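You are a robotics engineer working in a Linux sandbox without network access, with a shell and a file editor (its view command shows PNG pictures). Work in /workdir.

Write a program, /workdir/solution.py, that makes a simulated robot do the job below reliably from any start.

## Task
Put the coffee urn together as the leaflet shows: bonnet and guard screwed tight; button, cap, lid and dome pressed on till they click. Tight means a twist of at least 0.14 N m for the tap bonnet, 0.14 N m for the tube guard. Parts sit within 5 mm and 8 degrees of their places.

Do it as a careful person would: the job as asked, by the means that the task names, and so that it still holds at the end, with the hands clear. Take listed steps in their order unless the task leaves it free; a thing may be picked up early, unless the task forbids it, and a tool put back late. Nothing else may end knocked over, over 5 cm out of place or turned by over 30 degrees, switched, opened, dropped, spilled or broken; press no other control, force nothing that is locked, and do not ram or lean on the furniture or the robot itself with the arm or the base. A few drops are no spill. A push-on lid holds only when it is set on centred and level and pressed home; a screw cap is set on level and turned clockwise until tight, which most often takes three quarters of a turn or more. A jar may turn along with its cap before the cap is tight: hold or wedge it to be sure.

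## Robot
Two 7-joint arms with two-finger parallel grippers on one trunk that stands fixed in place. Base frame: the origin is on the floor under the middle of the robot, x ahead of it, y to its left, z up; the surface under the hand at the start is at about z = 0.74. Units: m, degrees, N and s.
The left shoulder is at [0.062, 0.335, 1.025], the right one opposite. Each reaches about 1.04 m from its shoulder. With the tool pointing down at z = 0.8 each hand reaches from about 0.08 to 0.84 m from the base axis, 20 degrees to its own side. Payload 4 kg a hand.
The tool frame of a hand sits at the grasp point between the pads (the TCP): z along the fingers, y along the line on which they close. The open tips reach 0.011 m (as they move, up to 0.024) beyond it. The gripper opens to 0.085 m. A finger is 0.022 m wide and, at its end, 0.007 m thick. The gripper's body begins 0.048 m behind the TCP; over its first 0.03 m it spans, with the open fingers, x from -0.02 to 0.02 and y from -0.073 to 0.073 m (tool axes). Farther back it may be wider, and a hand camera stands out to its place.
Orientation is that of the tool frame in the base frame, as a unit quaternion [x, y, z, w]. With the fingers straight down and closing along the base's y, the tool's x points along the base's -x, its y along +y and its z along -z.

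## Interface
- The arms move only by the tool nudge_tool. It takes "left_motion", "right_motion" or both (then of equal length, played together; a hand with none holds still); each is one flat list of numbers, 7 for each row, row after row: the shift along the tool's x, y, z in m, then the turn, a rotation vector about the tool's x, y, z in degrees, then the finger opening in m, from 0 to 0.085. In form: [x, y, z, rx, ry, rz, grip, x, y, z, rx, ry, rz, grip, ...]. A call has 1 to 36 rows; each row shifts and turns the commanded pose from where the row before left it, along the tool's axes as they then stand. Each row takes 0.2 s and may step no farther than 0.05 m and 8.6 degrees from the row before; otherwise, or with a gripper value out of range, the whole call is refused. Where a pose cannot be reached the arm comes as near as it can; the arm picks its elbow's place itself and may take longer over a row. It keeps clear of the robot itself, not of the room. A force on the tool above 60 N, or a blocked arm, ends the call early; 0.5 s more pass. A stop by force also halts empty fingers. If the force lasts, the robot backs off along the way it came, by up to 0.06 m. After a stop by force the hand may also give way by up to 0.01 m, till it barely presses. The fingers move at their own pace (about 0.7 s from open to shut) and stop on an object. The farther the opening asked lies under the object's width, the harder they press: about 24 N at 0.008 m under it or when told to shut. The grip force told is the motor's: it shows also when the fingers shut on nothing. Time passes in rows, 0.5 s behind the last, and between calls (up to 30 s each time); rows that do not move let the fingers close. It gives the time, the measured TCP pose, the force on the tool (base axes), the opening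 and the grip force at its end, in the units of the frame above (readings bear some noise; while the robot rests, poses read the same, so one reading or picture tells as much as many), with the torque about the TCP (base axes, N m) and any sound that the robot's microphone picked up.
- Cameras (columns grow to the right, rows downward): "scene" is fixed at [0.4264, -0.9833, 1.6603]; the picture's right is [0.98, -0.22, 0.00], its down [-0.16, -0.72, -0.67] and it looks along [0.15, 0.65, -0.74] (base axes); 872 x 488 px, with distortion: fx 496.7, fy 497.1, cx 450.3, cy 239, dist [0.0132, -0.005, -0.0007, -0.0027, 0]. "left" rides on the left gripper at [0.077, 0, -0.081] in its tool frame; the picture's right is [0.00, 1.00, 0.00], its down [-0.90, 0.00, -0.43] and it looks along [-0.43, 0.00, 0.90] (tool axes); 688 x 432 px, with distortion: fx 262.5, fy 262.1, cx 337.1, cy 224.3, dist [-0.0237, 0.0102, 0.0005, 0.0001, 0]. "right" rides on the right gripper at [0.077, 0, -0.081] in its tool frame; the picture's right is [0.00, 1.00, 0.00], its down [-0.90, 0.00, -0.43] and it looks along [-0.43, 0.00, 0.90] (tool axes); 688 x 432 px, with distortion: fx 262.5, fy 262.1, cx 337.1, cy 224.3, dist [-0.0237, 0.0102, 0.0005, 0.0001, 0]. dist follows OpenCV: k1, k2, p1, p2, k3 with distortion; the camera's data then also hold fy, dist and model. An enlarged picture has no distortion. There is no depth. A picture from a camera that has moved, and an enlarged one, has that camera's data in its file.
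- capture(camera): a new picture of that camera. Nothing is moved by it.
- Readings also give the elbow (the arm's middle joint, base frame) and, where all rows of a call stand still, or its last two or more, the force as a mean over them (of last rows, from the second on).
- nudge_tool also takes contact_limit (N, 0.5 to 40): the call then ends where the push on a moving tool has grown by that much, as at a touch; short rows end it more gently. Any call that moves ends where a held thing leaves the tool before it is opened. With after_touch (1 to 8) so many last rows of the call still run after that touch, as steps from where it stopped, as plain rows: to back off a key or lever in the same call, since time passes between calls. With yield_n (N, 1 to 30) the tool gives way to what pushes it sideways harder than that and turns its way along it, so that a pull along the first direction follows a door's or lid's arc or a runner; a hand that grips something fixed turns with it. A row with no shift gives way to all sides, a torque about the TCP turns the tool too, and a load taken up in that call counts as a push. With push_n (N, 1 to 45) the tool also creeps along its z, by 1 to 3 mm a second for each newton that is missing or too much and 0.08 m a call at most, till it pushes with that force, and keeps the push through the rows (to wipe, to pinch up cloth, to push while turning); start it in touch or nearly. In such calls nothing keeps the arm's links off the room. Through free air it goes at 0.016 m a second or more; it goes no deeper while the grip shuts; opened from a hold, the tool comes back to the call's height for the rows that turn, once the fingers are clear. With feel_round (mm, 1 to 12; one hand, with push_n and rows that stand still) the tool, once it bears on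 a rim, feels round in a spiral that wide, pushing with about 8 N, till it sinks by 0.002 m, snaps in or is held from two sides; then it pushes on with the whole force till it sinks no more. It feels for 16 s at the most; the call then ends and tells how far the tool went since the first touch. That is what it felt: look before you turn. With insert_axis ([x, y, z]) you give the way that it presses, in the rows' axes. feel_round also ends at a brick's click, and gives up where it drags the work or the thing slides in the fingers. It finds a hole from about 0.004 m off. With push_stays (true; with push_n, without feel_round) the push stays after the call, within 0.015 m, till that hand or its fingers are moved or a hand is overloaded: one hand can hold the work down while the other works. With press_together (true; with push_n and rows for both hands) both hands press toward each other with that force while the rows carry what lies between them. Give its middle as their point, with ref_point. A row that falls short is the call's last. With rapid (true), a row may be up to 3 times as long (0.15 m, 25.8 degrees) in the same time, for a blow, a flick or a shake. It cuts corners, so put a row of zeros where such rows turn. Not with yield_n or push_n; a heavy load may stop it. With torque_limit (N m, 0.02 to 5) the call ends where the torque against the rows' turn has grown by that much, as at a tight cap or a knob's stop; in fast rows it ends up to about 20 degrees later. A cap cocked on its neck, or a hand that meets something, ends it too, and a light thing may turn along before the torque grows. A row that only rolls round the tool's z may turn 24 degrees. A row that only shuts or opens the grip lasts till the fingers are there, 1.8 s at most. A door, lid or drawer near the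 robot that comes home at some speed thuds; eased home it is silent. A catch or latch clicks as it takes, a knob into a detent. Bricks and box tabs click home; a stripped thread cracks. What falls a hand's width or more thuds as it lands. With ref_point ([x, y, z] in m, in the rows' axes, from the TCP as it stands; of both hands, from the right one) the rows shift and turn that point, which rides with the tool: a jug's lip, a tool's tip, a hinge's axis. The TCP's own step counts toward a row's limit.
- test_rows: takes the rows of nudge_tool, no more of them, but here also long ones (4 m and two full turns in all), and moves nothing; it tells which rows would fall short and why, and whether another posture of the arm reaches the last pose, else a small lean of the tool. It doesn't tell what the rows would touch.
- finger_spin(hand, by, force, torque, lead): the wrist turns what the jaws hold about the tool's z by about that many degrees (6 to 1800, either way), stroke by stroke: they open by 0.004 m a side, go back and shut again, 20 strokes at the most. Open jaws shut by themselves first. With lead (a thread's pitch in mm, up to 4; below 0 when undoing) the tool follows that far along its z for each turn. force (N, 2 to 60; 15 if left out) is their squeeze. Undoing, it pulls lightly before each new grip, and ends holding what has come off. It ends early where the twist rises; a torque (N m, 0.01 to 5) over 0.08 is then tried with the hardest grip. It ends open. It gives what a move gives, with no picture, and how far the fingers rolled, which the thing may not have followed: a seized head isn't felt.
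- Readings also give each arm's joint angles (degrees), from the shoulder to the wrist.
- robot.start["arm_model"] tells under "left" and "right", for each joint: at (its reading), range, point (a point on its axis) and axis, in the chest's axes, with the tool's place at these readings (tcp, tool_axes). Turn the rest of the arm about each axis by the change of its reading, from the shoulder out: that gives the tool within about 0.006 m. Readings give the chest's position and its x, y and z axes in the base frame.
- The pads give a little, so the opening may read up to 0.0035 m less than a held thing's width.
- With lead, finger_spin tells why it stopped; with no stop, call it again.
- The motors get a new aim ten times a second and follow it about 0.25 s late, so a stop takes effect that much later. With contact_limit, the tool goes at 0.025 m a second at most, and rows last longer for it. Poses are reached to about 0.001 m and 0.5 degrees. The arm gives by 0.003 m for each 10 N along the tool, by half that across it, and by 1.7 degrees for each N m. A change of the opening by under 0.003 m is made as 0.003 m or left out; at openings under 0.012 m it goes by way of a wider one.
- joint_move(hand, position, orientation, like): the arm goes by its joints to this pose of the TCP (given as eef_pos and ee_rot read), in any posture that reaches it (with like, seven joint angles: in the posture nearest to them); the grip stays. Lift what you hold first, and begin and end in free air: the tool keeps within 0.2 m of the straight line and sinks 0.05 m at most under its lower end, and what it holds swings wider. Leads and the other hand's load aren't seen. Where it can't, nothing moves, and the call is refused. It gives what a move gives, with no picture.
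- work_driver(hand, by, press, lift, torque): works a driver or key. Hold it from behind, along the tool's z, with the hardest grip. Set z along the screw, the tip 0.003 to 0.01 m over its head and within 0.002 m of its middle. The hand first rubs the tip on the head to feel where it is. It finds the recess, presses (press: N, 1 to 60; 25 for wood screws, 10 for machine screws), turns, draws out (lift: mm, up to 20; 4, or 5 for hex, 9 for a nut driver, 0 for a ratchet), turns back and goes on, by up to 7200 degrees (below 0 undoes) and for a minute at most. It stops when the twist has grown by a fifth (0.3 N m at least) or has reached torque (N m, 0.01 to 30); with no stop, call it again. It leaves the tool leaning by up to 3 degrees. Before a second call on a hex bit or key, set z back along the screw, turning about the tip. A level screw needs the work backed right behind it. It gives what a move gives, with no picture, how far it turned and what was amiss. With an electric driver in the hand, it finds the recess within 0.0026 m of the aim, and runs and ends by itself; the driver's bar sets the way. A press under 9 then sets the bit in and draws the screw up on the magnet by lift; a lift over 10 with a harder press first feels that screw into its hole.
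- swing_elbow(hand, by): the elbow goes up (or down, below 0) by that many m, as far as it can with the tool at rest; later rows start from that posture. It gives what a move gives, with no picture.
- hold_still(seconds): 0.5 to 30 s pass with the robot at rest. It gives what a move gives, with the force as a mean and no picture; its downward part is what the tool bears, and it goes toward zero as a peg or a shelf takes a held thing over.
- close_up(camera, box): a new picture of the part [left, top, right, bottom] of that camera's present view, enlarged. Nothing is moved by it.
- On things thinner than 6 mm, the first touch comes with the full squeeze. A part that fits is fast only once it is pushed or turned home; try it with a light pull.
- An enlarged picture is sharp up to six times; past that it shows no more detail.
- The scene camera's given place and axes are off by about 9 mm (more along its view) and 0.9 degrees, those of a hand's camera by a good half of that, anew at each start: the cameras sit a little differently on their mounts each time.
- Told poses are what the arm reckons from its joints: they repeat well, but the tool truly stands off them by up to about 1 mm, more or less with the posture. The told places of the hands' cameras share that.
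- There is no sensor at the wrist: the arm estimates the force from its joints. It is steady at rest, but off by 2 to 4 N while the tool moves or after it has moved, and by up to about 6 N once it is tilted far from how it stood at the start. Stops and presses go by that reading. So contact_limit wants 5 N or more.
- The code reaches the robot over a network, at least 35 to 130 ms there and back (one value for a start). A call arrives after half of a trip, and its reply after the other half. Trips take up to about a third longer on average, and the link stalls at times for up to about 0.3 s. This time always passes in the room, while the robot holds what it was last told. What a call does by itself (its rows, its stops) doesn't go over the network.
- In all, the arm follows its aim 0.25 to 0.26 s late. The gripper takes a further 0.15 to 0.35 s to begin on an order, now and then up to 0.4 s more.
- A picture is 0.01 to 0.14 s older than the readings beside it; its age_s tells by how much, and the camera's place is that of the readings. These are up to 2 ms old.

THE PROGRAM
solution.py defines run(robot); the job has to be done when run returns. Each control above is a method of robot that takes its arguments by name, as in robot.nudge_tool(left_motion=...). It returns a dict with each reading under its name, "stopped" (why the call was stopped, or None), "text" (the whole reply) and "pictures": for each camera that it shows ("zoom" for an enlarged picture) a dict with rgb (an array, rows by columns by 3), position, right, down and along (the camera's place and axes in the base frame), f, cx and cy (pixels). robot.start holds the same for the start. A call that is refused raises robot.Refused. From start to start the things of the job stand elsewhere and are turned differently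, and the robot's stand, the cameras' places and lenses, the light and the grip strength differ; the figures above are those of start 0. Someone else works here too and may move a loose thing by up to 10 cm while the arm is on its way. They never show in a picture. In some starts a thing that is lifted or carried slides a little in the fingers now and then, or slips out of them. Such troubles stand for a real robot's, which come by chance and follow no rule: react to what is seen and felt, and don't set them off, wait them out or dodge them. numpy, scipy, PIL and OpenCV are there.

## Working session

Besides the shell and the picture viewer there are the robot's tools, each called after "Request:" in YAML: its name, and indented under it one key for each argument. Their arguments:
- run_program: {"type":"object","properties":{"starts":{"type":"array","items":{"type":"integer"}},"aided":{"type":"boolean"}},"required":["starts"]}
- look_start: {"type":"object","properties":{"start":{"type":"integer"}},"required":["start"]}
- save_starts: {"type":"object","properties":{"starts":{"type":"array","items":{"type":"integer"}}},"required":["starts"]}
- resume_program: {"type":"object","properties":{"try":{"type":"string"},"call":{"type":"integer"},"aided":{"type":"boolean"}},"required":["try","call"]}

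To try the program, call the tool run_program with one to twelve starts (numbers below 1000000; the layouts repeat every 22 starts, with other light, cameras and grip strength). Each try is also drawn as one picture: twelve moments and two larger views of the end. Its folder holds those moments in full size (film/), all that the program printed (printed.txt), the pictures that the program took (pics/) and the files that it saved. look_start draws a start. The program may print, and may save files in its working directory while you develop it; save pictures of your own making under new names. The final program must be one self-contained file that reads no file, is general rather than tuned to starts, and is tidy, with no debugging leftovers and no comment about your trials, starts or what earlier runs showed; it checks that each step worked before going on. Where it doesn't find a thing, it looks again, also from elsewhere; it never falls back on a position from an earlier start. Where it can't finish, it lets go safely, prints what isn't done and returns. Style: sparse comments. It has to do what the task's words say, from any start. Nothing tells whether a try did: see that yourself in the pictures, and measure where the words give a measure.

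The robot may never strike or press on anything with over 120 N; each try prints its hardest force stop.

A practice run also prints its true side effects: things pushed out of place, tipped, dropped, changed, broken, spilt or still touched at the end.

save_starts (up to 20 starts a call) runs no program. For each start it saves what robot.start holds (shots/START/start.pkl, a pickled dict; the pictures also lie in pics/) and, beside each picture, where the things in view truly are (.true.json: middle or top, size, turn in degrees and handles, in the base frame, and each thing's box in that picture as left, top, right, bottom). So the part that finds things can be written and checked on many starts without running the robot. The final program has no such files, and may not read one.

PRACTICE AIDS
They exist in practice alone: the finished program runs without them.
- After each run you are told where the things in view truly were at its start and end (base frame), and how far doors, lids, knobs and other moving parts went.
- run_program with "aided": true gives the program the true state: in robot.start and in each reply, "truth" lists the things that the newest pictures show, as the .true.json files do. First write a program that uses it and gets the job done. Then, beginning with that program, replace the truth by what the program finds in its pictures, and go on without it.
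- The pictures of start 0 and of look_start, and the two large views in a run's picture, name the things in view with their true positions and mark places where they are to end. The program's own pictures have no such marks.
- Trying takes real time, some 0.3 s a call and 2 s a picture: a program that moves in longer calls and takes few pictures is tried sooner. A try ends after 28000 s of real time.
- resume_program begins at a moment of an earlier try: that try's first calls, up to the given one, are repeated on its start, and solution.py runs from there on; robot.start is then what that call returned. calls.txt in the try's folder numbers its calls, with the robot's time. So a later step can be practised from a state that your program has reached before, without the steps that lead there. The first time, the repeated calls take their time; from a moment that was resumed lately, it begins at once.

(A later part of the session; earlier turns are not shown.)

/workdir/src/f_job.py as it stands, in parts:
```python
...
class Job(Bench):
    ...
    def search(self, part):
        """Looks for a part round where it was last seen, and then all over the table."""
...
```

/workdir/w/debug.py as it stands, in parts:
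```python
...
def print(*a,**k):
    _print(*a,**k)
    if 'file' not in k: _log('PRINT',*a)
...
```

Request:
run_program:
  starts: [6,8,9,10,11,12,14,15]
  aided: true

```text
start 6: the program ran to its end; ended at 888 s after 575 calls; force stops 0; side effects: none; picture: runs/021_start6/film.png
truly, at the start (base frame, m): urn body middle [0.62, -0.262, 0.842], turned -96.0 degrees; tap plunger middle [0.493, -0.434, 0.765], turned -37.0 degrees; sight tube middle [0.683, -0.552, 0.787], turned -106.0 degrees; pump stem middle [0.441, -0.387, 0.804], turned 98.0 degrees; spacer sleeve middle [0.412, -0.288, 0.75], turned 168.0 degrees; coffee basket middle [0.612, -0.031, 0.76], turned -78.0 degrees; spreader plate middle [0.635, 0.173, 0.749], turned -52.0 degrees; tap bonnet middle [0.644, -0.624, 0.747], turned -172.0 degrees; tap button middle [0.728, -0.481, 0.749], turned -160.0 degrees; tube guard middle [0.49, -0.677, 0.752], turned 124.0 degrees; guard cap middle [0.567, -0.527, 0.747], turned -72.0 degrees; urn lid middle [0.455, 0.187, 0.76], turned 86.0 degrees; lid dome middle [0.377, -0.069, 0.754], turned -177.0 degrees
truly, at the end (base frame, m): urn body middle [0.616, -0.266, 0.842], turned -98.0 degrees; tap plunger middle [0.499, -0.25, 0.843], turned 14.0 degrees; sight tube middle [0.558, -0.258, 0.878], turned -77.0 degrees; pump stem middle [0.67, -0.273, 0.872], turned 37.0 degrees; spacer sleeve middle [0.669, -0.273, 0.871], turned -179.0 degrees; coffee basket middle [0.669, -0.273, 0.901], turned -90.0 degrees; spreader plate middle [0.67, -0.273, 0.93], turned -91.0 degrees; tap bonnet middle [0.499, -0.25, 0.843], turned -120.0 degrees; tap button middle [0.499, -0.25, 0.867], turned -93.0 degrees; tube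 guard middle [0.558, -0.258, 0.88], turned 115.0 degrees; guard cap middle [0.558, -0.258, 0.924], turned -42.0 degrees; urn lid middle [0.669, -0.273, 0.958], turned 41.0 degrees; lid dome middle [0.669, -0.273, 0.983], turned -107.0 degrees
Trying again: the basket is not where it was.
Trying again: the spreader slipped out of the fingers.
The urn is together.
calls 575, robot time 888, cpu 38, mem 379 MB

start 8: the program ran to its end; ended at 927 s after 581 calls; force stops 0; side effects: none; picture: runs/021_start8/film.png
truly, at the start (base frame, m): urn body middle [0.623, -0.081, 0.842], turned -98.0 degrees; tap plunger middle [0.494, 0.109, 0.765], turned 49.0 degrees; sight tube middle [0.607, -0.352, 0.787], turned -92.0 degrees; pump stem middle [0.782, -0.393, 0.804], turned 174.0 degrees; spacer sleeve middle [0.588, -0.449, 0.75], turned -82.0 degrees; coffee basket middle [0.715, 0.138, 0.76], turned 104.0 degrees; spreader plate middle [0.801, 0.346, 0.749], turned -133.0 degrees; tap bonnet middle [0.547, -0.303, 0.747], turned -88.0 degrees; tap button middle [0.695, -0.49, 0.749], turned 148.0 degrees; tube guard middle [0.712, -0.313, 0.752], turned 27.0 degrees; guard cap middle [0.435, -0.12, 0.747], turned -23.0 degrees; urn lid middle [0.474, 0.323, 0.76], turned 130.0 degrees; lid dome middle [0.426, 0.064, 0.754], turned -39.0 degrees; tube holder middle [0.607, -0.352, 0.751], turned -92.0 degrees
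truly, at the end (base frame, m): urn body middle [0.621, -0.079, 0.842], turned -103.0 degrees; tap plunger middle [0.505, -0.053, 0.843], turned 31.0 degrees; sight tube middle [0.564, -0.067, 0.878], turned -93.0 degrees; pump stem middle [0.672, -0.091, 0.872], turned -160.0 degrees; spacer sleeve middle [0.673, -0.091, 0.871], turned -124.0 degrees; coffee basket middle [0.673, -0.091, 0.901], turned 34.0 degrees; spreader plate middle [0.673, -0.091, 0.93], turned 166.0 degrees; tap bonnet middle [0.505, -0.053, 0.843], turned -72.0 degrees; tap button middle [0.505, -0.053, 0.867], turned -168.0 degrees; tube guard middle [0.564, -0.066, 0.88], turned 146.0 degrees; guard cap middle [0.564, -0.066, 0.924], turned -103.0 degrees; urn lid middle [0.673, -0.091, 0.958], turned 171.0 degrees; lid dome middle [0.673, -0.091, 0.983], turned -140.0 degrees; tube holder middle [0.607, -0.352, 0.751], turned -92.0 degrees
The urn is together.
calls 581, robot time 927, cpu 41, mem 387 MB

start 9: the program ran to its end; ended at 1288 s after 795 calls; force stops 0; side effects: none; picture: runs/021_start9/film.png
truly, at the start (base frame, m): urn body middle [0.577, -0.069, 0.842], turned -91.0 degrees; tap plunger middle [0.562, -0.28, 0.765], turned 13.0 degrees; sight tube middle [0.712, -0.381, 0.787], turned -99.0 degrees; pump stem middle [0.541, -0.232, 0.804], turned 98.0 degrees; spacer sleeve middle [0.554, -0.362, 0.75], turned -168.0 degrees; coffee basket middle [0.718, 0.155, 0.76], turned 89.0 degrees; spreader plate middle [0.654, 0.317, 0.749], turned 38.0 degrees; tap bonnet middle [0.426, -0.297, 0.747], turned -70.0 degrees; tap button middle [0.443, -0.35, 0.749], turned 10.0 degrees; tube guard middle [0.492, -0.477, 0.752], turned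 -56.0 degrees; guard cap middle [0.628, -0.326, 0.747], turned 20.0 degrees; urn lid middle [0.428, 0.271, 0.76], turned 52.0 degrees; lid dome middle [0.398, 0.072, 0.754], turned -94.0 degrees; tube holder middle [0.712, -0.381, 0.751], turned -99.0 degrees
truly, at the end (base frame, m): urn body middle [0.558, -0.04, 0.842], turned -112.0 degrees; tap plunger middle [0.447, 0.004, 0.843], turned 41.0 degrees; sight tube middle [0.503, -0.018, 0.878], turned -80.0 degrees; pump stem middle [0.607, -0.06, 0.872], turned 67.0 degrees; spacer sleeve middle [0.607, -0.059, 0.871], turned -140.0 degrees; coffee basket middle [0.607, -0.059, 0.901], turned 68.0 degrees; spreader plate middle [0.607, -0.059, 0.93], turned 44.0 degrees; tap bonnet middle [0.447, 0.004, 0.843], turned -74.0 degrees; tap button middle [0.447, 0.004, 0.867], turned 40.0 degrees; tube guard middle [0.503, -0.018, 0.88], turned 140.0 degrees; guard cap middle [0.503, -0.018, 0.924], turned 38.0 degrees; urn lid middle [0.607, -0.06, 0.958], turned 131.0 degrees; lid dome middle [0.607, -0.06, 0.983], turned -143.0 degrees
Trying again: the bonnet is not where it was.
Trying again: the bonnet does not come tight.
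Trying again: the urn is not where it was.
Trying again: the button does not click.
Trying again: the button does not click.
Trying again: the guard does not come tight.
Trying again: the urn is not where it was.
The urn is together.
calls 795, robot time 1288, cpu 49, mem 381 MB

start 10: the program ran to its end; ended at 1454 s after 953 calls; force stops 0; side effects: none; picture: runs/021_start10/film.png
truly, at the start (base frame, m): urn body middle [0.638, -0.055, 0.842], turned 92.0 degrees; tap plunger middle [0.475, -0.458, 0.765], turned -60.0 degrees; sight tube middle [0.616, -0.309, 0.787], turned -123.0 degrees; pump stem middle [0.567, -0.212, 0.804], turned -30.0 degrees; spacer sleeve middle [0.693, -0.238, 0.75], turned 69.0 degrees; coffee basket middle [0.856, 0.152, 0.76], turned -6.0 degrees; spreader plate middle [0.779, 0.396, 0.749], turned -36.0 degrees; tap bonnet middle [0.445, -0.36, 0.747], turned 153.0 degrees; tap button middle [0.792, -0.482, 0.749], turned -81.0 degrees; tube guard middle [0.656, -0.417, 0.752], turned 86.0 degrees; guard cap middle [0.588, -0.535, 0.747], turned -85.0 degrees; urn lid middle [0.508, 0.226, 0.76], turned 46.0 degrees; lid dome middle [0.416, -0.007, 0.754], turned 56.0 degrees; tube holder middle [0.616, -0.309, 0.751], turned -123.0 degrees
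truly, at the end (base frame, m): urn body middle [0.608, -0.076, 0.842], turned 31.0 degrees; tap plunger middle [0.669, -0.177, 0.843], turned -13.0 degrees; sight tube middle [0.638, -0.126, 0.878], turned 142.0 degrees; pump stem middle [0.581, -0.03, 0.872], turned -24.0 degrees; coffee basket middle [0.582, -0.03, 0.901], turned -13.0 degrees; spreader plate middle [0.581, -0.03, 0.93], turned -76.0 degrees; tap bonnet middle [0.669, -0.178, 0.843], turned -152.0 degrees; tap button middle [0.669, -0.177, 0.867], turned -135.0 degrees; tube guard middle [0.638, -0.126, 0.88], turned 96.0 degrees; guard cap middle [0.638, -0.126, 0.924], turned -74.0 degrees; urn lid middle [0.581, -0.03, 0.958], turned -64.0 degrees; lid dome middle [0.581, -0.03, 0.983], turned 29.0 degrees; tube holder middle [0.616, -0.309, 0.751], turned -123.0 degrees
Trying again: the bonnet does not come tight.
Trying again: the urn is not where it was.
Trying again: the button does not click.
Trying again: the guard does not come tight.
Trying again: the urn is not where it was.
Trying again: the guard does not come tight.
Trying again: the urn is not where it was.
Trying again: the guard does not come tight.
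Trying again: the urn is not where it was.
Trying again: the urn is not where it was.
The urn is together.
calls 953, robot time 1454, cpu 55, mem 390 MB

start 11: the program ran to its end; ended at 1116 s after 742 calls; force stops 0; side effects: none; picture: runs/021_start11/film.png
truly, at the start (base frame, m): urn body middle [0.63, -0.2, 0.842], turned -90.0 degrees; tap plunger middle [0.453, -0.048, 0.765], turned -1.0 degrees; sight tube middle [0.673, -0.476, 0.787], turned -104.0 degrees; pump stem middle [0.516, -0.402, 0.804], turned -66.0 degrees; spacer sleeve middle [0.411, -0.519, 0.75], turned -166.0 degrees; coffee basket middle [0.78, -0.01, 0.76], turned -106.0 degrees; spreader plate middle [0.754, 0.174, 0.749], turned -143.0 degrees; tap bonnet middle [0.6, -0.523, 0.747], turned 112.0 degrees; tap button middle [0.524, -0.559, 0.749], turned -53.0 degrees; tube guard middle [0.597, -0.368, 0.752], turned 112.0 degrees; guard cap middle [0.538, -0.671, 0.747], turned 144.0 degrees; urn lid middle [0.555, 0.185, 0.76], turned -79.0 degrees; lid dome middle [0.452, -0.332, 0.754], turned 56.0 degrees; tube holder middle [0.673, -0.476, 0.751], turned -104.0 degrees
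truly, at the end (base frame, m): urn body middle [0.627, -0.195, 0.842], turned -109.0 degrees; tap plunger middle [0.515, -0.157, 0.843], turned -28.0 degrees; sight tube middle [0.572, -0.176, 0.878], turned -105.0 degrees; pump stem middle [0.678, -0.212, 0.872], turned -105.0 degrees; spacer sleeve middle [0.678, -0.213, 0.871], turned 118.0 degrees; coffee basket middle [0.678, -0.213, 0.901], turned 13.0 degrees; spreader plate middle [0.678, -0.213, 0.93], turned -69.0 degrees; tap bonnet middle [0.515, -0.157, 0.843], turned 145.0 degrees; tap button middle [0.515, -0.157, 0.867], turned -9.0 degrees; tube guard middle [0.572, -0.177, 0.88], turned -15.0 degrees; guard cap middle [0.572, -0.177, 0.924], turned -163.0 degrees; urn lid middle [0.678, -0.212, 0.958], turned -114.0 degrees; lid dome middle [0.678, -0.212, 0.983], turned -38.0 degrees; tube holder middle [0.673, -0.476, 0.751], turned -104.0 degrees
Trying again: the bonnet does not come tight.
Trying again: the urn is not where it was.
Trying again: the basket is not where it was.
Trying again: the basket is not where it was.
The urn is together.
calls 742, robot time 1116, cpu 48, mem 385 MB

start 12: the program ran to its end; ended at 1054 s after 680 calls; force stops 0; side effects: none; picture: runs/021_start12/film.png
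truly, at the start (base frame, m): urn body middle [0.657, -0.13, 0.842], turned -86.0 degrees; tap plunger middle [0.532, -0.468, 0.765], turned -112.0 degrees; sight tube middle [0.689, -0.427, 0.787], turned -94.0 degrees; pump stem middle [0.709, -0.311, 0.804], turned 4.0 degrees; spacer sleeve middle [0.437, -0.364, 0.75], turned -106.0 degrees; coffee basket middle [0.717, 0.135, 0.76], turned -22.0 degrees; spreader plate middle [0.824, 0.312, 0.749], turned -120.0 degrees; tap bonnet middle [0.528, 0.038, 0.747], turned 177.0 degrees; tap button middle [0.463, -0.538, 0.749], turned 6.0 degrees; tube guard middle [0.536, -0.34, 0.752], turned 134.0 degrees; guard cap middle [0.598, -0.49, 0.747], turned -19.0 degrees; urn lid middle [0.519, 0.294, 0.76], turned -143.0 degrees; lid dome middle [0.461, -0.112, 0.754], turned -127.0 degrees; tube holder middle [0.689, -0.427, 0.751], turned -94.0 degrees
truly, at the end (base frame, m): urn body middle [0.652, -0.119, 0.842], turned -102.0 degrees; tap plunger middle [0.536, -0.095, 0.843], turned -76.0 degrees; sight tube middle [0.595, -0.107, 0.878], turned -86.0 degrees; pump stem middle [0.705, -0.13, 0.872], turned -9.0 degrees; spacer sleeve middle [0.705, -0.13, 0.871], turned 160.0 degrees; coffee basket middle [0.705, -0.13, 0.901], turned -48.0 degrees; spreader plate middle [0.705, -0.131, 0.93], turned -105.0 degrees; tap bonnet middle [0.536, -0.095, 0.843], turned 160.0 degrees; tap button middle [0.536, -0.095, 0.867], turned 81.0 degrees; tube guard middle [0.595, -0.107, 0.88], turned 110.0 degrees; guard cap middle [0.595, -0.107, 0.924], turned 19.0 degrees; urn lid middle [0.705, -0.13, 0.958], turned 178.0 degrees; lid dome middle [0.705, -0.13, 0.983], turned -63.0 degrees
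Trying again: the bonnet does not come tight.
Trying again: the urn is not where it was.
Trying again: the button is not where it was.
The urn is together.
calls 680, robot time 1054, cpu 42, mem 379 MB

start 14: the program ran to its end; ended at 953 s after 617 calls; force stops 0; side effects: none; picture: runs/021_start14/film.png
truly, at the start (base frame, m): urn body middle [0.589, -0.233, 0.842], turned 178.0 degrees; tap plunger middle [0.602, -0.416, 0.765], turned -31.0 degrees; sight tube middle [0.51, -0.411, 0.787], turned -78.0 degrees; pump stem middle [0.37, -0.376, 0.804], turned -133.0 degrees; spacer sleeve middle [0.618, -0.53, 0.75], turned -44.0 degrees; coffee basket middle [0.795, -0.042, 0.76], turned 98.0 degrees; spreader plate middle [0.831, 0.195, 0.749], turned -57.0 degrees; tap bonnet middle [0.677, -0.408, 0.747], turned -74.0 degrees; tap button middle [0.383, -0.232, 0.749], turned -16.0 degrees; tube guard middle [0.596, -0.604, 0.752], turned 91.0 degrees; guard cap middle [0.507, -0.551, 0.747], turned -113.0 degrees; urn lid middle [0.492, 0.179, 0.76], turned -105.0 degrees; lid dome middle [0.482, 0.015, 0.754], turned 110.0 degrees; tube holder middle [0.51, -0.411, 0.751], turned -78.0 degrees
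truly, at the end (base frame, m): urn body middle [0.587, -0.23, 0.842], turned 177.0 degrees; sight tube middle [0.59, -0.171, 0.878], turned 83.0 degrees; pump stem middle [0.585, -0.283, 0.872], turned -120.0 degrees; coffee basket middle [0.585, -0.283, 0.901], turned 36.0 degrees; spreader plate middle [0.584, -0.283, 0.93], turned -179.0 degrees; tap bonnet middle [0.594, -0.111, 0.843], turned -3.0 degrees; tap button middle [0.594, -0.111, 0.867], turned -27.0 degrees; tube guard middle [0.59, -0.171, 0.88], turned -44.0 degrees; guard cap middle [0.59, -0.171, 0.924], turned -39.0 degrees; urn lid middle [0.584, -0.283, 0.958], turned -150.0 degrees; lid dome middle [0.584, -0.283, 0.983], turned 77.0 degrees; tube holder middle [0.511, -0.411, 0.751], turned -78.0 degrees
Trying again: the guard is not where it was.
The urn is together.
calls 617, robot time 953, cpu 51, mem 385 MB

start 15: the program ran to its end; ended at 1381 s after 832 calls; force stops 0; side effects: none; picture: runs/021_start15/film.png
truly, at the start (base frame, m): urn body middle [0.646, -0.146, 0.842], turned -91.0 degrees; tap plunger middle [0.437, -0.199, 0.765], turned -66.0 degrees; sight tube middle [0.568, -0.392, 0.787], turned -72.0 degrees; pump stem middle [0.587, -0.314, 0.804], turned -164.0 degrees; spacer sleeve middle [0.48, -0.449, 0.75], turned -36.0 degrees; coffee basket middle [0.528, 0.061, 0.76], turned -123.0 degrees; spreader plate middle [0.726, 0.262, 0.749], turned 100.0 degrees; tap bonnet middle [0.697, -0.555, 0.747], turned -20.0 degrees; tap button middle [0.721, -0.373, 0.749], turned 123.0 degrees; tube guard middle [0.437, -0.282, 0.752], turned 115.0 degrees; guard cap middle [0.369, -0.15, 0.747], turned 125.0 degrees; urn lid middle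 [0.486, 0.299, 0.76], turned 103.0 degrees; lid dome middle [0.392, 0.001, 0.754], turned -155.0 degrees; tube holder middle [0.568, -0.392, 0.751], turned -72.0 degrees
truly, at the end (base frame, m): urn body middle [0.644, -0.156, 0.842], turned -79.0 degrees; tap plunger middle [0.528, -0.178, 0.843], turned -140.0 degrees; sight tube middle [0.587, -0.167, 0.878], turned -46.0 degrees; pump stem middle [0.697, -0.146, 0.872], turned 150.0 degrees; spacer sleeve middle [0.697, -0.146, 0.871], turned 91.0 degrees; coffee basket middle [0.697, -0.146, 0.901], turned 176.0 degrees; spreader plate middle [0.696, -0.146, 0.93], turned 118.0 degrees; tap bonnet middle [0.527, -0.178, 0.843], turned 42.0 degrees; tap button middle [0.528, -0.178, 0.867], turned 162.0 degrees; tube guard middle [0.586, -0.167, 0.88], turned 106.0 degrees; guard cap middle [0.586, -0.167, 0.924], turned 144.0 degrees; urn lid middle [0.696, -0.146, 0.958], turned 39.0 degrees; lid dome middle [0.696, -0.146, 0.983], turned 86.0 degrees; tube holder middle [0.569, -0.392, 0.751], turned -72.0 degrees
Trying again: the urn is not where it was.
Trying again: the guard is not where it was.
Trying again: the guard does not come tight.
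Trying again: the urn is not where it was.
Trying again: the lid slipped out of the fingers.
The urn is together.
calls 832, robot time 1380, cpu 73, mem 381 MB
```

```bash
cd /workdir; grep -h GAUGE runs/021_start*/log.txt | awk '{k=$4; if(k!=p) printf "\n%s t%s:",k,$7; p=k; printf " %s",$5}'; echo; grep -il crack runs/021*/log.txt; awk '/> tighten bonnet/{f=1} f{print} /PRINT/{if(f) exit}' runs/021_start11/log.txt | sed 's/  */ /g; s/stopped in row \([0-9]*\).*torque grew.*/TORQUE\1/; s/stopped in row \([0-9]*\).*force on the tool ch.*/TOUCH\1/; s/T7[-+0-9.]* //' | cut -c1-150 | tail -62
```

```text
bonnet t20: 2.84 1.75 -5.75 -6.34 -6.56 -5.87 0.55
guard t5: 3.71 2.29 0.95 -6.31 0.97 0.32 0.43
bonnet t5: 3.24 1.81 0.30 -0.41 -6.99 -0.05
guard t10: 3.33 1.53 -0.07 -0.34
bonnet t5: 3.24 1.55 0.42 -0.19 0.27 0.12
guard t10: 2.88 1.39 -0.21 -0.14
bonnet t5: 3.54 2.25 0.72 0.72
guard t5: 3.68 2.30 0.73 0.85
bonnet t5: 3.55 1.93 0.36 0.55
guard t10: 2.99 2.42 0.76 -0.27 -0.65 0.34
bonnet t5: 4.42 -6.97 1.32
guard t10: 4.31 3.10 1.69 0.42 1.65
bonnet t5: 3.25 1.98 0.66 0.32
guard t5: 3.61 2.35 0.77 0.73
bonnet t5: 3.35 1.66 -0.04 -5.27 0.34 0.82
guard t5: 5.06 3.26 1.64 -7.05 1.68 1.08 1.46
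111 t198 . r 1 [ 510.2 -200.3 125.6] [-80.9 5. ] F [-0.6 -0.7 -0.2] Tz0.12 w42.8 
112 t203 . r 25 [ 510.7 -201.7 127.4] [107. 4.8] F [ 0.1 -0.3 0.2] Tz0.13 w42.8 q-5,36,-27 
113 t204 . r 2 [ 510.3 -201.5 146.3] [106.9 4.8] F [-0.1 -0.3 -1.7] Tz0.00 w42.8 
114 t206 . r 1 [ 510.3 -201.3 146.1] [106.9 4.5] F [-0.6 -0.8 -2.9] Tz-0.01 w13.5 
115 t208 . r 11 c6 [ 510.2 -201.6 136.7] [106.9 4.5] F [ 0.6 -0.1 -0.1] Tz0.03 w13.5 TOUCH9
116 t209 . r 1 [ 510.3 -201.5 136.6] [106.9 4.5] F [ 0. -0.3 3.2] Tz0.04 w13.5 
117 t210 . r 1 [ 510. -201.8 145.2] [106.9 4.5] F [-0.5 0.7 -0.9] Tz0.07 w13.5 
118 t211 . r 1 [ 510. -201.8 145.3] [106.9 4.8] F [-0.2 0.5 -0.5] Tz0.08 w42.8 
119 t212 . r 3 c8 [ 509.7 -201.4 126.4] [106.9 4.8] F [ 0.3 0.2 -0.1] Tz0.15 w42.8 
119 t212 GAUGE bonnet 1.81 tilt 5
120 t213 . r 2 [ 510.5 -201.4 126.8] [106.9 4.8] F [-0.1 0.3 0. ] Tz0.20 w42.8 
121 t215 . r 1 [ 510.1 -201.6 127.2] [106.9 4.7] F [-2.1 -1.1 1. ] Tz0.24 w32.5 
122 t221 . r 25 t0.4 [ 509.7 -199.6 126.5] [-80.7 5. ] F [-2.9 -0.5 -0.4] Tz0.16 w32.5 
123 t222 . r 1 [ 510.5 -200.2 126.5] [-80.7 5. ] F [-0.8 0. 0. ] Tz0.11 w42.5 
124 t227 . r 25 [ 511.1 -201.2 127.7] [106.9 4.7] F [ 0.5 0.1 -2.3] Tz0.13 w42.5 q-5,36,-28 
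125 t228 . r 1 [ 510.4 -201.6 128.1] [106.9 4.7] F [-0.7 -0.5 -1. ] Tz0.15 w32.8 
126 t234 . r 25 t0.4 [ 510.9 -198.6 127.6] [-55.2 4.9] F [-1. 0.6 -0.3] Tz-0.08 w31.5 TORQUE24
127 t236 . r 1 [ 509.9 -198. 127.5] [-54.8 4.9] F [-1. 0.8 -1. ] Tz0.11 w42.8 
128 t240 . r 22 [ 510.3 -201.3 126.9] [107.2 4.9] F [-0.5 -0.4 0.2] Tz0.01 w42.8 q-6,36,-28 
129 t241 . r 2 [ 509.4 -201.3 145.2] [107.6 4.7] F [-0.3 -1. -1.9] Tz0.00 w42.8 
130 t243 . r 1 [ 509.5 -201.4 145.1] [107.5 4.7] F [-0.2 -0.9 -1.8] Tz0.00 w13.5 
131 t245 . r 10 c6 [ 509. -201.1 135.2] [107.5 4.7] F [-0.4 -1. 1.8] Tz0.09 w13.5 TOUCH10
132 t246 . r 1 [ 509.2 -201. 135.1] [107.5 4.6] F [-1.1 -1.2 5.5] Tz0.05 w13.5 
133 t247 . r 2 [ 509.3 -200.7 145.5] [107.5 4.8] F [ 0.1 1.1 -1.3] Tz0.07 w13.5 
134 t248 . r 1 [ 509.3 -200.7 145.4] [107.5 4.8] F [ 0. 1. -1.2] Tz0.06 w42.8 
135 t249 . r 3 c8 [ 509.4 -200.9 126.9] [107.1 4.7] F [-0.6 -0.3 -0.2] Tz0.00 w42.8 
135 t249 GAUGE bonnet 0.30 tilt 5
136 t250 . r 2 [ 511. -201.7 127.2] [107. 4.7] F [ 0.8 0.7 -0.5] Tz0.01 w42.8 
137 t251 . r 1 [ 511.2 -201.7 127.5] [107. 4.7] F [1.3 0.8 0. ] Tz0.01 w32.8 
138 t253 . r 25 t0.4 [ 509.6 -201.1 127.1] [88.7 4.9] F [-0.7 1.7 0. ] Tz-0.02 w31.5 TORQUE3
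139 t254 . r 1 [ 509.7 -202. 127.1] [89.3 5. ] F [ 0. 0.3 -0.3] Tz0.12 w42.5 
140 t255 . r 1 [ 509.5 -202. 127.2] [89.3 5. ] F [ 0.1 0.3 -0.3] Tz0.10 w31.5 
141 t256 . r 23 t0.4 [ 509.6 -201. 127. ] [87.6 4.9] F [-0.7 0.4 -1.2] Tz0.04 w31.5 TORQUE2
142 t257 . r 1 [ 509.6 -201. 127. ] [87.6 4.9] F [-0.7 0.1 -1.1] Tz0.12 w42.5 
143 t258 . r 1 [ 509.7 -201. 127.1] [87.7 5. ] F [-0.9 0.3 -1.2] Tz0.11 w31.5 
144 t259 . r 23 t0.4 [ 509.6 -200.4 127.2] [86. 5.2] F [-0.5 1. -1.1] Tz0.14 w31.5 TORQUE2
145 t260 . r 1 [ 509.6 -200.7 127.1] [86.4 5.2] F [-0.9 0. -1.2] Tz0.22 w42.5 
146 t262 . r 1 [ 509.7 -200.7 127.2] [86.4 5.2] F [-1. -0.2 -0.7] Tz0.21 w31.5 
147 t263 . r 23 t0.4 [ 509.7 -200.3 127.2] [84.7 5.1] F [-0.6 0.6 -1.1] Tz0.12 w31.5 TORQUE3
148 t264 . r 1 [ 509.6 -200.3 127.1] [84.7 5.1] F [-0.9 0.5 -1.1] Tz0.20 w42.5 
149 t265 . r 1 [ 509.7 -200.3 127.3] [84.7 5.1] F [-0.8 0.4 -1.1] Tz0.20 w31.5 
150 t266 . r 23 t0.4 [ 509.3 -200.8 127. ] [82.5 5.1] F [-1.1 -1. 0.8] Tz-0.06 w31.5 TORQUE3
151 t267 . r 1 [ 509.3 -199.4 126.9] [82.5 5.1] F [-0.6 -0.8 0.3] Tz0.09 w42.5 
152 t269 . r 4 [ 511.2 -200.5 127.3] [107. 5.1] F [-1.5 -0.5 -1.3] Tz-0.02 w42.5 
153 t270 . r 2 [ 510.8 -199.3 145.9] [107.3 5.2] F [ 0.4 -0.2 -1.7] Tz0.00 w42.5 
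154 t271 . r 1 [ 510.8 -199.3 145.7] [107.3 5.2] F [ 0.4 -0.3 -1.5] Tz0.00 w13.5 
155 t274 . r 10 c6 [ 511.4 -199.4 134.6] [107.3 5.2] F [-0.6 -0.4 0.1] Tz0.00 w13.5 TOUCH10
156 t274 . r 1 [ 511.6 -199.3 134.5] [107.4 5.3] F [-1.3 -0.7 3.7] Tz-0.01 w13.5 
157 t276 . r 2 [ 511.1 -198.9 145.5] [107.3 5.2] F [-1.3 -1. -2.4] Tz-0.07 w13.5 
158 t277 . r 1 [ 511.1 -198.7 145.4] [107.3 5.2] F [-1.3 -0.9 -2.4] Tz-0.08 w42.5 
159 t278 . r 3 c8 [ 510.6 -200.3 126.7] [106.8 5.2] F [ 0.3 -0.4 -0.3] Tz0.11 w42.5 
159 t278 GAUGE bonnet -0.41 tilt 5
160 t279 . r 2 [ 510.8 -201.3 127.3] [106.8 5.2] F [ 0.1 -0.1 -0.8] Tz0.06 w42.5 
161 t281 . r 1 [ 513.4 -201.3 128.2] [106.6 4.9] F [ 3.3 -0.1 -0.5] Tz-0.01 w32.8 
162 t282 TRUTH moved tap plunger [ 509. -189. 103.] -12.0 0 -> [ 512. -176. 103.] -21.0 0
162 t282 TRUTH moved tap bonnet [ 510. -189. 103.] 159.0 0 -> [ 512. -176. 103.] 154.0 0
162 t282 . r 25 t0.4 [ 509.2 -200.3 127.6] [84.7 5.2] F [-0.9 -2.6 -0.8] Tz0.06 w22.0 TORQUE4
163 t284 . r 1 [ 509.7 -199.6 128. ] [84.7 5.1] F [-0.8 -1.1 -0.3] Tz0.05 w42.8 
164 t285 . r 1 [ 509.7 -199.6 128.1] [84.7 5.1] F [-0.7 -1.2 -0.4] Tz0.06 w24.0 
165 t286 . r 1 [ 509.7 -199.6 128. ] [84.7 5.1] F [-0.7 -1.2 -0.5] Tz0.04 w42.8 
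166 t287 . r 3 [ 509.1 -199.7 157.1] [84.7 5.2] F [-0.5 -0.2 -1.9] Tz0.02 w42.8 
166 t287 PRINT Trying again: the bonnet does not come tight.
```

```bash
cd /workdir && cat > w/twist.py <<'E'
import re,sys
for fn in sys.argv[1:]:
    on=None
    for l in open(fn+'/log.txt'):
        m=re.search(r'> tighten (\w+)',l)
        if m: on=m.group(1); out=[]; prev=None
        if not on: continue
        if '< install' in l or 'PRINT' in l: print(fn[9:],on[:4],' '.join(out),'FAIL'*('PRINT' in l)); on=None; continue
        m=re.search(r'GAUGE \w+ (\S+)',l)
        if m: out.append('[%.1f]'%float(m.group(1)))
        m=re.search(r'< sight urn err \[(.*)\] (\S+)',l)
        m=re.search(r' \. .*?\[(.*?)\] \[(.*?)\] F',l)
        if m:
            yaw=float(m.group(2).split()[0])
            if re.search(r' t0\.\d+ \[',l): out.append('%.0f%s'%(prev-yaw,'*'*('torque grew' in l)))
            prev=yaw
E
python3 w/twist.py runs/021_start*
```

```text
start10 bonn 105 105 105 105 [2.8] 105 105 105 105 [1.8] 105 105 32* 6* [-5.8] 8* 16* 2* 1* 1* [-6.3] 4* 26* 6* 52 [-6.6] FAIL
start10 bonn  FAIL
start10 bonn 3* 2* 0* 1* 1* [-5.9] 6* 1* 1* 1* 1* [0.6] 
start10 guar 165 165 [3.7] 165 165 [2.3] 165 165 [0.9] 134* 31 14* 73 [-6.3] FAIL
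start10 guar  FAIL
start10 guar 120 FAIL
start10 guar  FAIL
start10 guar 40* 50* 3* 3* [1.0] 29* 110 FAIL
start10 guar  FAIL
start10 guar 4* 35* 117* [0.3] 8* 2* 28* 8* [0.4] 
start11 bonn 187 187 [3.2] 188 188 [1.8] 188 162* [0.3] 18* 2* 2* 2* 2* [-0.4] 22* FAIL
start11 bonn  FAIL
start11 bonn 3* 30* 2* 1* [-7.0] 2* 10* 26* 5* [-0.1] 
start11 guar 180 180 [3.3] 180 180 [1.5] 180 180 [-0.1] 82* 98 22* [-0.3] 
start12 bonn 188 188 [3.2] 187 188 [1.6] 187 157* [0.4] 14* 1* 3* 1* 3* [-0.2] 49 FAIL
start12 bonn  FAIL
start12 bonn 21* 2* 1* 2* 2* [0.3] 25* 3* 1* 1* 1* [0.1] 
start12 guar 188 188 [2.9] 188 187 [1.4] 188 188 [-0.2] 188 187 [-0.1] 
start14 bonn 188 188 [3.5] 187 188 [2.2] 188 145* [0.7] 16* 1* 1* 1* 1* [0.7] 
start14 guar 188 188 [3.7] 187 188 [2.3] 187 148* [0.7] 187 179* [0.8] 
start15 bonn 49* 127* 187 [3.5] 187 188 [1.9] 187 56* 112* [0.4] 15* 1* 1* 3* 2* [0.6] 
start15 guar 188 188 [3.0] 188 86* [2.4] 188 188 [0.8] 79* 109 187 [-0.3] 118 FAIL
start15 guar 187 16* 172 [-0.7] 187 188 [0.3] 
start6 bonn 187 188 [4.4] 187 188 [-7.0] 188 187 [1.3] 
start6 guar 180 180 [4.3] 180 180 [3.1] 180 180 [1.7] 16* 165 24* [0.4] 127 52 79 [1.6] 
start8 bonn 187 188 [3.2] 188 187 [2.0] 187 164* [0.7] 19* 2* 2* 1* 2* [0.3] 
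start8 guar 187 187 [3.6] 188 188 [2.4] 187 187 [0.8] 187 187 [0.7] 
start9 bonn 187 188 [3.4] 188 187 [1.7] 188 151* [-0.0] 10* 3* 73* 2* [-5.3] FAIL
start9 bonn  FAIL
start9 bonn 21* 76* 4* 3* [0.3] 19* 2* 1* 1* 2* [0.8] 
start9 guar 187 188 [5.1] 187 188 [3.3] 187 147* [1.6] 187 188 [-7.0] FAIL
start9 guar  FAIL
start9 guar 187 188 [1.7] 188 187 [1.1] 188 188 [1.5] 
```

```bash
cd /workdir && awk '/> tighten bonnet/{f=1} f{print} /< install/{if(f) exit}' runs/021_start6/log.txt | sed 's/  */ /g; s/stopped in row \([0-9]*\).*torque grew.*/TORQUE\1/; s/stopped in row \([0-9]*\).*force on the tool ch.*/TOUCH\1/; s/T7[-+0-9.]* //' | cut -c1-150 | head -52; grep "sight urn" runs/021_start6/log.txt | head -4
```

```text
81 t116 > tighten bonnet
82 t118 . r 6 [ 502.4 -250.2 170.1] [63.5 2.2] F [ 0. -1.7 -0.5] Tz0.13 w46.1 q-4,28,-20 
83 t120 . r 6 [ 502.4 -250.6 165.6] [101. 4.9] F [ 0.2 -1.1 0.1] Tz0.03 w46.1 q-14,31,-31 
83 t120 > sight right tap
84 t120 fit fits/011_bonnet_sight q0.37 shift [-0. -0.1 0. ] turn 0.0
84 t120 < sight urn err [2.5 2.6] 0.9 cpu0.2
85 t121 . r 1 [ 503.8 -250.6 155.9] [100.8 5. ] F [ 0.1 -0.7 1. ] Tz0.06 w46.1 
86 t122 . r 2 [ 502.5 -250.2 156.8] [100.7 4.9] F [-0.9 -1.4 0.8] Tz-0.05 w46.1 
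87 t123 . r 2 [ 503.1 -250.7 156.6] [100.7 4.9] F [-1.2 -1.5 0.6] Tz-0.06 w46.1 
88 t124 . r 2 [ 502.9 -250.6 156.5] [100.7 4.9] F [-1.1 -1.7 0.6] Tz-0.01 w46.1 
89 t125 . r 2 [ 503.4 -250.3 156.9] [100.7 4.9] F [-0.3 -2.3 0.5] Tz0.07 w46.1 
90 t127 . r 7 c6 [ 503.5 -250.2 126.6] [100.8 4.9] F [-0.7 -1.8 1.1] Tz-0.05 w46.1 
91 t129 . r 1 [ 502.4 -250.6 126.9] [100.8 5.2] F [-2.5 -3.2 1.7] Tz0.04 w32.4 
92 t134 . r 25 t0.4 [ 502.2 -248.7 126. ] [-86.4 5. ] F [ 0.8 -0.1 0.2] Tz0.00 w32.4 
93 t136 . r 1 [ 503.1 -248.2 126.1] [-86.4 5. ] F [1.3 0. 0.6] Tz0.07 w42.5 
94 t141 . r 25 [ 503.1 -250. 127.7] [101.1 4.7] F [-0.8 -1.3 -1.4] Tz-0.15 w42.5 q-12,34,-29 
95 t142 . r 1 [ 502.6 -250.1 127.8] [101. 4.7] F [-1.9 -1.8 -1. ] Tz-0.11 w32.9 
96 t148 . r 25 t0.4 [ 502.3 -248.8 127.1] [-86.6 5. ] F [-0.8 -0.1 -0.6] Tz0.00 w32.4 
97 t149 . r 1 [ 502.4 -248.8 127.1] [-86.4 4.9] F [ 0.4 -0.2 -0.8] Tz-0.11 w42.5 
98 t154 . r 25 [ 502.6 -250. 128.4] [101.1 4.7] F [-0.3 -1.6 0.7] Tz-0.02 w42.5 q-13,34,-29 
99 t156 . r 2 [ 502.2 -250. 146.7] [100.9 4.7] F [ 1. -1.8 0.4] Tz-0.16 w42.5 
100 t157 . r 1 [ 502.3 -249.9 146.6] [101. 4.4] F [ 0.7 -1.7 0.5] Tz-0.06 w13.7 
101 t159 . r 11 c6 [ 503. -249.8 139.3] [100.9 4.5] F [ 1.4 -1.7 2.4] Tz0.03 w13.7 TOUCH9
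102 t160 . r 1 [ 503.3 -249.7 139.2] [100.9 4.4] F [ 0.7 -1.9 5.7] Tz0.11 w13.7 
103 t160 . r 1 [ 502.3 -249.9 145.4] [100.9 4.5] F [ 1.8 -2.3 0.5] Tz-0.01 w13.7 
104 t162 . r 1 [ 502.4 -249.8 145.4] [100.9 4.5] F [ 1.8 -2.4 0.4] Tz-0.03 w42.7 
105 t163 . r 3 c8 [ 502.5 -250.1 126.2] [100.9 4.7] F [ 0.1 -0.5 -0.3] Tz0.01 w42.5 
105 t163 GAUGE bonnet 4.42 tilt 5
106 t165 . r 1 [ 502.5 -250.1 126.4] [100.9 4.7] F [-0.3 -0.7 0.2] Tz0.09 w32.9 
107 t170 . r 25 t0.4 [ 502.1 -248.9 125.9] [-86.4 4.8] F [-0.8 -1.3 -0.5] Tz0.03 w32.9 
108 t171 . r 1 [ 502.2 -248.9 126. ] [-86.3 4.8] F [ 0. -1.2 -0.5] Tz0.04 w42.7 
109 t177 . r 25 [ 502.8 -249.6 127.6] [101.4 4.8] F [ 1.9 -0.3 0.6] Tz0.03 w42.7 q-13,34,-30 
110 t178 . r 1 [ 502.4 -249.8 127.5] [101.2 4.8] F [ 0.6 -0.7 1. ] Tz-0.04 w32.9 
111 t184 . r 25 t0.4 [ 502.2 -248.5 126.7] [-86.3 4.9] F [ 0.8 -1.8 0.2] Tz-0.08 w32.9 
112 t185 . r 1 [ 502.2 -248.5 126.7] [-86.2 4.9] F [ 1.3 -1.2 0.1] Tz-0.06 w43.2 
113 t191 . r 25 [ 502.5 -249.8 128.2] [101.4 5. ] F [ 0.2 -3.3 0.1] Tz-0.01 w43.2 q-13,34,-30 
114 t192 . r 2 [ 502.1 -249.7 147.2] [101.1 5. ] F [ 0.7 -2.1 -0.4] Tz0.01 w43.2 
115 t193 . r 1 [ 501.9 -249.6 146.9] [101.6 5. ] F [ 0.4 -2.5 -0.3] Tz0.00 w13.9 
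116 t196 . r 11 c6 [ 501.9 -249.3 137.8] [101.6 4.9] F [-0.4 -1.7 5.9] Tz-0.15 w13.9 TOUCH11
117 t196 . r 1 [ 502. -248.7 136.3] [101.6 4.9] F [-0.9 -0.8 6.9] Tz0.13 w13.9 
118 t198 TRUTH moved urn body [ 618. -262. 102.] -96.0 1 -> [ 614. -261. 102.] -96.0 3
118 t198 TRUTH moved tap plunger [ 500. -249. 101.] 17.0 1 -> [ 497. -248. 97.] 17.0 2
118 t198 TRUTH moved tap bonnet [ 500. -249. 103.] -146.0 1 -> [ 496. -248. 98.] -146.0 3
118 t198 . r 4 c6 [ 500.4 -247.8 131.1] [101.7 5. ] F [-2.2 -0.6 7.8] Tz-0.02 w15.1 
119 t199 . r 1 [ 499.8 -247.8 129.9] [101.8 5. ] F [-4.3 -0.3 9.2] Tz0.16 w16.1 
120 t199 . r 1 [ 498.5 -247.6 127.9] [101.7 5. ] F [-4.7 -0.3 10.4] Tz-0.12 w16.3 
121 t200 TRUTH moved urn body [ 611. -261. 102.] -96.0 4 -> [ 619. -262. 102.] -96.0 0
121 t200 TRUTH moved tap plunger [ 494. -248. 93.] 18.0 3 -> [ 501. -249. 103.] 18.0 0
121 t200 TRUTH moved tap bonnet [ 494. -248. 94.] -146.0 4 -> [ 501. -249. 104.] -146.0 0
121 t200 . r 2 [ 501.7 -249.5 142.7] [101.6 5. ] F [ 0.5 -0.9 0.6] Tz-0.16 w13.9 
122 t202 . r 1 [ 501.9 -249.5 142.7] [101.6 5. ] F [ 0.5 -1. 0.6] Tz-0.17 w43.2 
123 t203 . r 3 c8 [ 501.6 -249.9 124.2] [101.1 5. ] F [ 1.1 -2.8 1.9] Tz0.05 w43.2 
51 t75 < sight urn err [1.2 2.6] 0.9 cpu0.1
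72 t104 < sight urn err [1.5 2.6] 0.8 cpu0.1
84 t120 < sight urn err [2.5 2.6] 0.9 cpu0.2
155 t262 < sight urn err [2.8 3.4] 1.3 cpu0.2
```

```bash
cd /workdir && cat > w/press.py <<'E'
import re,sys
part=sys.argv[1]
for fn in sys.argv[2:]:
    on=False
    for l in open(fn+'/log.txt'):
        if re.search(r'> insert \w+ '+part,l): on=True; out=[]
        if on and ('> let_go' in l or 'PRINT' in l): on=False; print(fn[5:],' '.join(out),'FAIL'*('PRINT' in l))
        if not on: continue
        m=re.search(r'TRUTH moved urn body.* (\d+)$',l)
        if m: out.append('TIP'+m.group(1))
        m=re.search(r' \. . +(\d+) (c\d+)? *\[.*F \[(.*?)\].* b([\d.]+)',l)
        if m and (m.group(2) or (out and m.group(1)=='1')):
            F=[float(x) for x in m.group(3).split()]
            out.append('%s:%.0f%s%s'%(m.group(4),F[2],'T'*('changed' in l),'!'*('snap' in l)))
E
python3 w/press.py button runs/019_start[012367] runs/021_start*
```

```text
019_start0 119.4:3 117.9:5 117.1:5 116.5:6 116.1:6 115.0:7 114.7:7 113.8:8! 
019_start1 118.0:5 116.9:6 116.2:6 115.6:8! 
019_start2 120.2:2T 120.1:2 119.0:4 117.6:5 116.6:6! 
019_start3 117.3:6 115.9:6 114.9:7! 
019_start6 118.7:6 117.4:6! 
019_start7 120.4:1T 120.3:2 119.7:3 118.6:4 117.7:5 117.4:6 116.2:6! 
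021_start10 126.4:1T 129.2:0 117.5:3 117.1:4 116.2:4 115.5:4 114.4:4 113.8:4 113.6:5 112.3:4 FAIL
021_start10 117.9:4 117.4:4 116.3:4 115.5:5 114.8:5 114.3:5 113.3:6 112.6:6! 
021_start11 120.5:1T 120.1:3 119.4:4 118.9:4 117.8:6! 
021_start12 119.6:4T 119.3:5 118.0:5 117.4:6 115.7:6 115.3:6 114.7:7! 
021_start14 118.1:4 117.7:5 116.9:5 116.2:5 115.6:6 114.6:7! 
021_start15 120.2:3T 120.1:4 119.8:6 118.8:7 117.0:8 116.6:8 115.5:8! 
021_start6 119.9:1T 119.7:3 119.1:4 118.6:5 117.3:6 116.5:7! 
021_start8 117.3:5 115.8:6 114.8:7 114.4:7 113.4:9! 
021_start9 119.4:2T 118.8:4 118.1:4 117.2:5 116.7:5 115.4:6 114.5:7 113.7:8 113.4:9 111.7:10 FAIL
021_start9 118.0:4 116.5:4 116.0:4 114.9:6 113.8:7 113.4:7 112.5:8 FAIL
021_start9 119.8:1T 119.6:4 119.3:4 118.5:4 117.3:4 116.5:6 115.5:6! 
```

```bash
cd /workdir && for s in 6 11 12 14 15 9; do echo == $s; grep -h "TRUTH moved\|PRINT" runs/021_start$s/log.txt | awk '{n=$1; if($3=="PRINT" || !seen[n]++) print}' | sed 's/  */ /g; s/TRUTH moved //; s/\.\([] ]\)/\1/g; s/PRINT Trying again: /!! /' | cut -c1-110 | grep -v "tap plunger\|tube guard\|sight tube" | head -24; done
```

```text
== 6
118 t198 urn body [ 618 -262 102] -96.0 1 -> [ 614 -261 102] -96.0 3
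121 t200 urn body [ 611 -261 102] -96.0 4 -> [ 619 -262 102] -96.0 0
314 t538 urn body [ 618 -256 102] -102.0 0 -> [ 627 -272 108] -95.0 3
315 t538 urn body [ 627 -272 108] -95.0 3 -> [ 622 -271 103] -95.0 0
322 t556 urn body [ 621 -266 102] -98.0 1 -> [ 607 -265 102] -98.0 5
323 t557 urn body [ 607 -265 102] -98.0 5 -> [ 616 -266 102] -98.0 0
414 t677 spacer sleeve [ 669 -273 140] -172.0 0 -> [ 669 -273 131] -178.0 0
419 t683 coffee basket [612 -31 20] -78.0 0 -> [618 -55 20] -77.0 0
420 t683 coffee basket [618 -55 20] -77.0 0 -> [620 -65 20] -75.0 0
420 t683 !! the basket is not where it was.
465 t746 !! the spreader slipped out of the fingers.
575 t888 PRINT The urn is together.
== 11
166 t287 !! the bonnet does not come tight.
168 t289 !! the urn is not where it was.
223 t360 urn body [ 623 -194 102] -104.0 3 -> [ 628 -196 102] -104.0 0
543 t851 spacer sleeve [ 679 -213 143] 127.0 0 -> [ 678 -213 131] 118.0 0
550 t860 coffee basket [780 -10 20] -106.0 0 -> [761 -49 20] -107.0 0
551 t860 !! the basket is not where it was.
563 t876 !! the basket is not where it was.
742 t1116 PRINT The urn is together.
== 12
162 t279 urn body [ 655 -128 102] -91.0 0 -> [ 660 -125 102] -95.0 0
166 t284 !! the bonnet does not come tight.
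168 t286 !! the urn is not where it was.
260 t412 tap button [ 463 -538 9] 6.0 0 -> [ 429 -587 9] 8.0 0
261 t412 !! the button is not where it was.
440 t731 urn body [ 656 -117 102] -106.0 0 -> [ 652 -119 102] -102.0 0
527 t852 spacer sleeve [ 703 -131 150] 171.0 0 -> [ 705 -130 131] 160.0 0
680 t1054 PRINT The urn is together.
== 14
90 t136 urn body [ 589 -233 102] 178.0 0 -> [ 590 -229 102] 178.0 2
91 t138 urn body [ 590 -229 102] 178.0 2 -> [ 589 -233 102] 178.0 0
199 t323 urn body [ 588 -227 102] 177.0 2 -> [ 588 -231 102] 177.0 0
256 t402 !! the guard is not where it was.
476 t770 spacer sleeve [ 584 -283 145] -20.0 1 -> [ 585 -283 131] -27.0 0
617 t953 PRINT The urn is together.
== 15
46 t76 !! the urn is not where it was.
356 t580 !! the guard is not where it was.
484 t830 urn body [ 641 -148 102] -93.0 0 -> [ 641 -143 103] -96.0 0
500 t867 tap button [ 519 -137 127] 147.0 0 -> [ 522 -136 130] 147.0 1
501 t872 urn body [ 639 -143 104] -93.0 1 -> [ 658 -152 105] -90.0 2
502 t874 urn body [ 658 -152 105] -90.0 2 -> [ 655 -152 102] -90.0 0
505 t879 !! the guard does not come tight.
524 t919 tap bonnet [ 535 -150 103] 31.0 0 -> [ 533 -146 103] 29.0 0
536 t950 urn body [ 652 -151 103] -91.0 0 -> [ 652 -147 103] -95.0 0
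538 t957 urn body [ 651 -147 102] -95.0 0 -> [ 647 -150 102] -89.0 0
541 t967 urn body [ 650 -149 105] -89.0 1 -> [ 652 -143 104] -93.0 1
543 t975 urn body [ 650 -143 102] -93.0 0 -> [ 644 -155 103] -80.0 0
564 t1002 !! the urn is not where it was.
654 t1136 spacer sleeve [ 698 -146 143] 87.0 0 -> [ 696 -147 131] 90.0 0
745 t1270 !! the lid slipped out of the fingers.
832 t1380 PRINT The urn is together.
== 9
58 t93 tap bonnet [ 426 -297 7] -70.0 0 -> [ 423 -280 8] -71.0 0
59 t93 tap bonnet [ 423 -280 8] -71.0 0 -> [ 420 -262 8] -71.0 0
59 t93 !! the bonnet is not where it was.
157 t281 urn body [579 -67 102] -97.0 0 -> [571 -66 102] -100.0 0
171 t298 urn body [567 -65 102] -99.0 2 -> [563 -65 102] -97.0 3
172 t300 urn body [563 -65 102] -97.0 3 -> [567 -65 102] -99.0 0
173 t301 !! the bonnet does not come tight.
175 t303 !! the urn is not where it was.
285 t452 !! the button does not click.
286 t454 urn body [560 -64 102] -101.0 3 -> [565 -66 102] -101.0 0
300 t467 !! the button does not click.
301 t469 urn body [560 -64 102] -101.0 3 -> [566 -66 102] -101.0 0
309 t480 tap button [481 95 11] 57.0 5 -> [481 95 9] 57.0 0
471 t760 urn body [563 -66 102] -101.0 0 -> [564 -60 104] -104.0 1
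473 t768 urn body [563 -60 102] -104.0 0 -> [559 -62 102] -99.0 0
477 t778 urn body [561 -63 104] -99.0 1 -> [560 -49 102] -108.0 0
479 t785 urn body [560 -49 102] -109.0 0 -> [560 -44 102] -110.0 0
490 t801 !! the guard does not come tight.
492 t802 !! the urn is not where it was.
539 t876 tap bonnet [448 -4 103] -72.0 0 -> [449 0 103] -74.0 0
670 t1114 spacer sleeve [607 -60 142] -139.0 0 -> [607 -60 131] -140.0 0
795 t1288 PRINT The urn is together.
```

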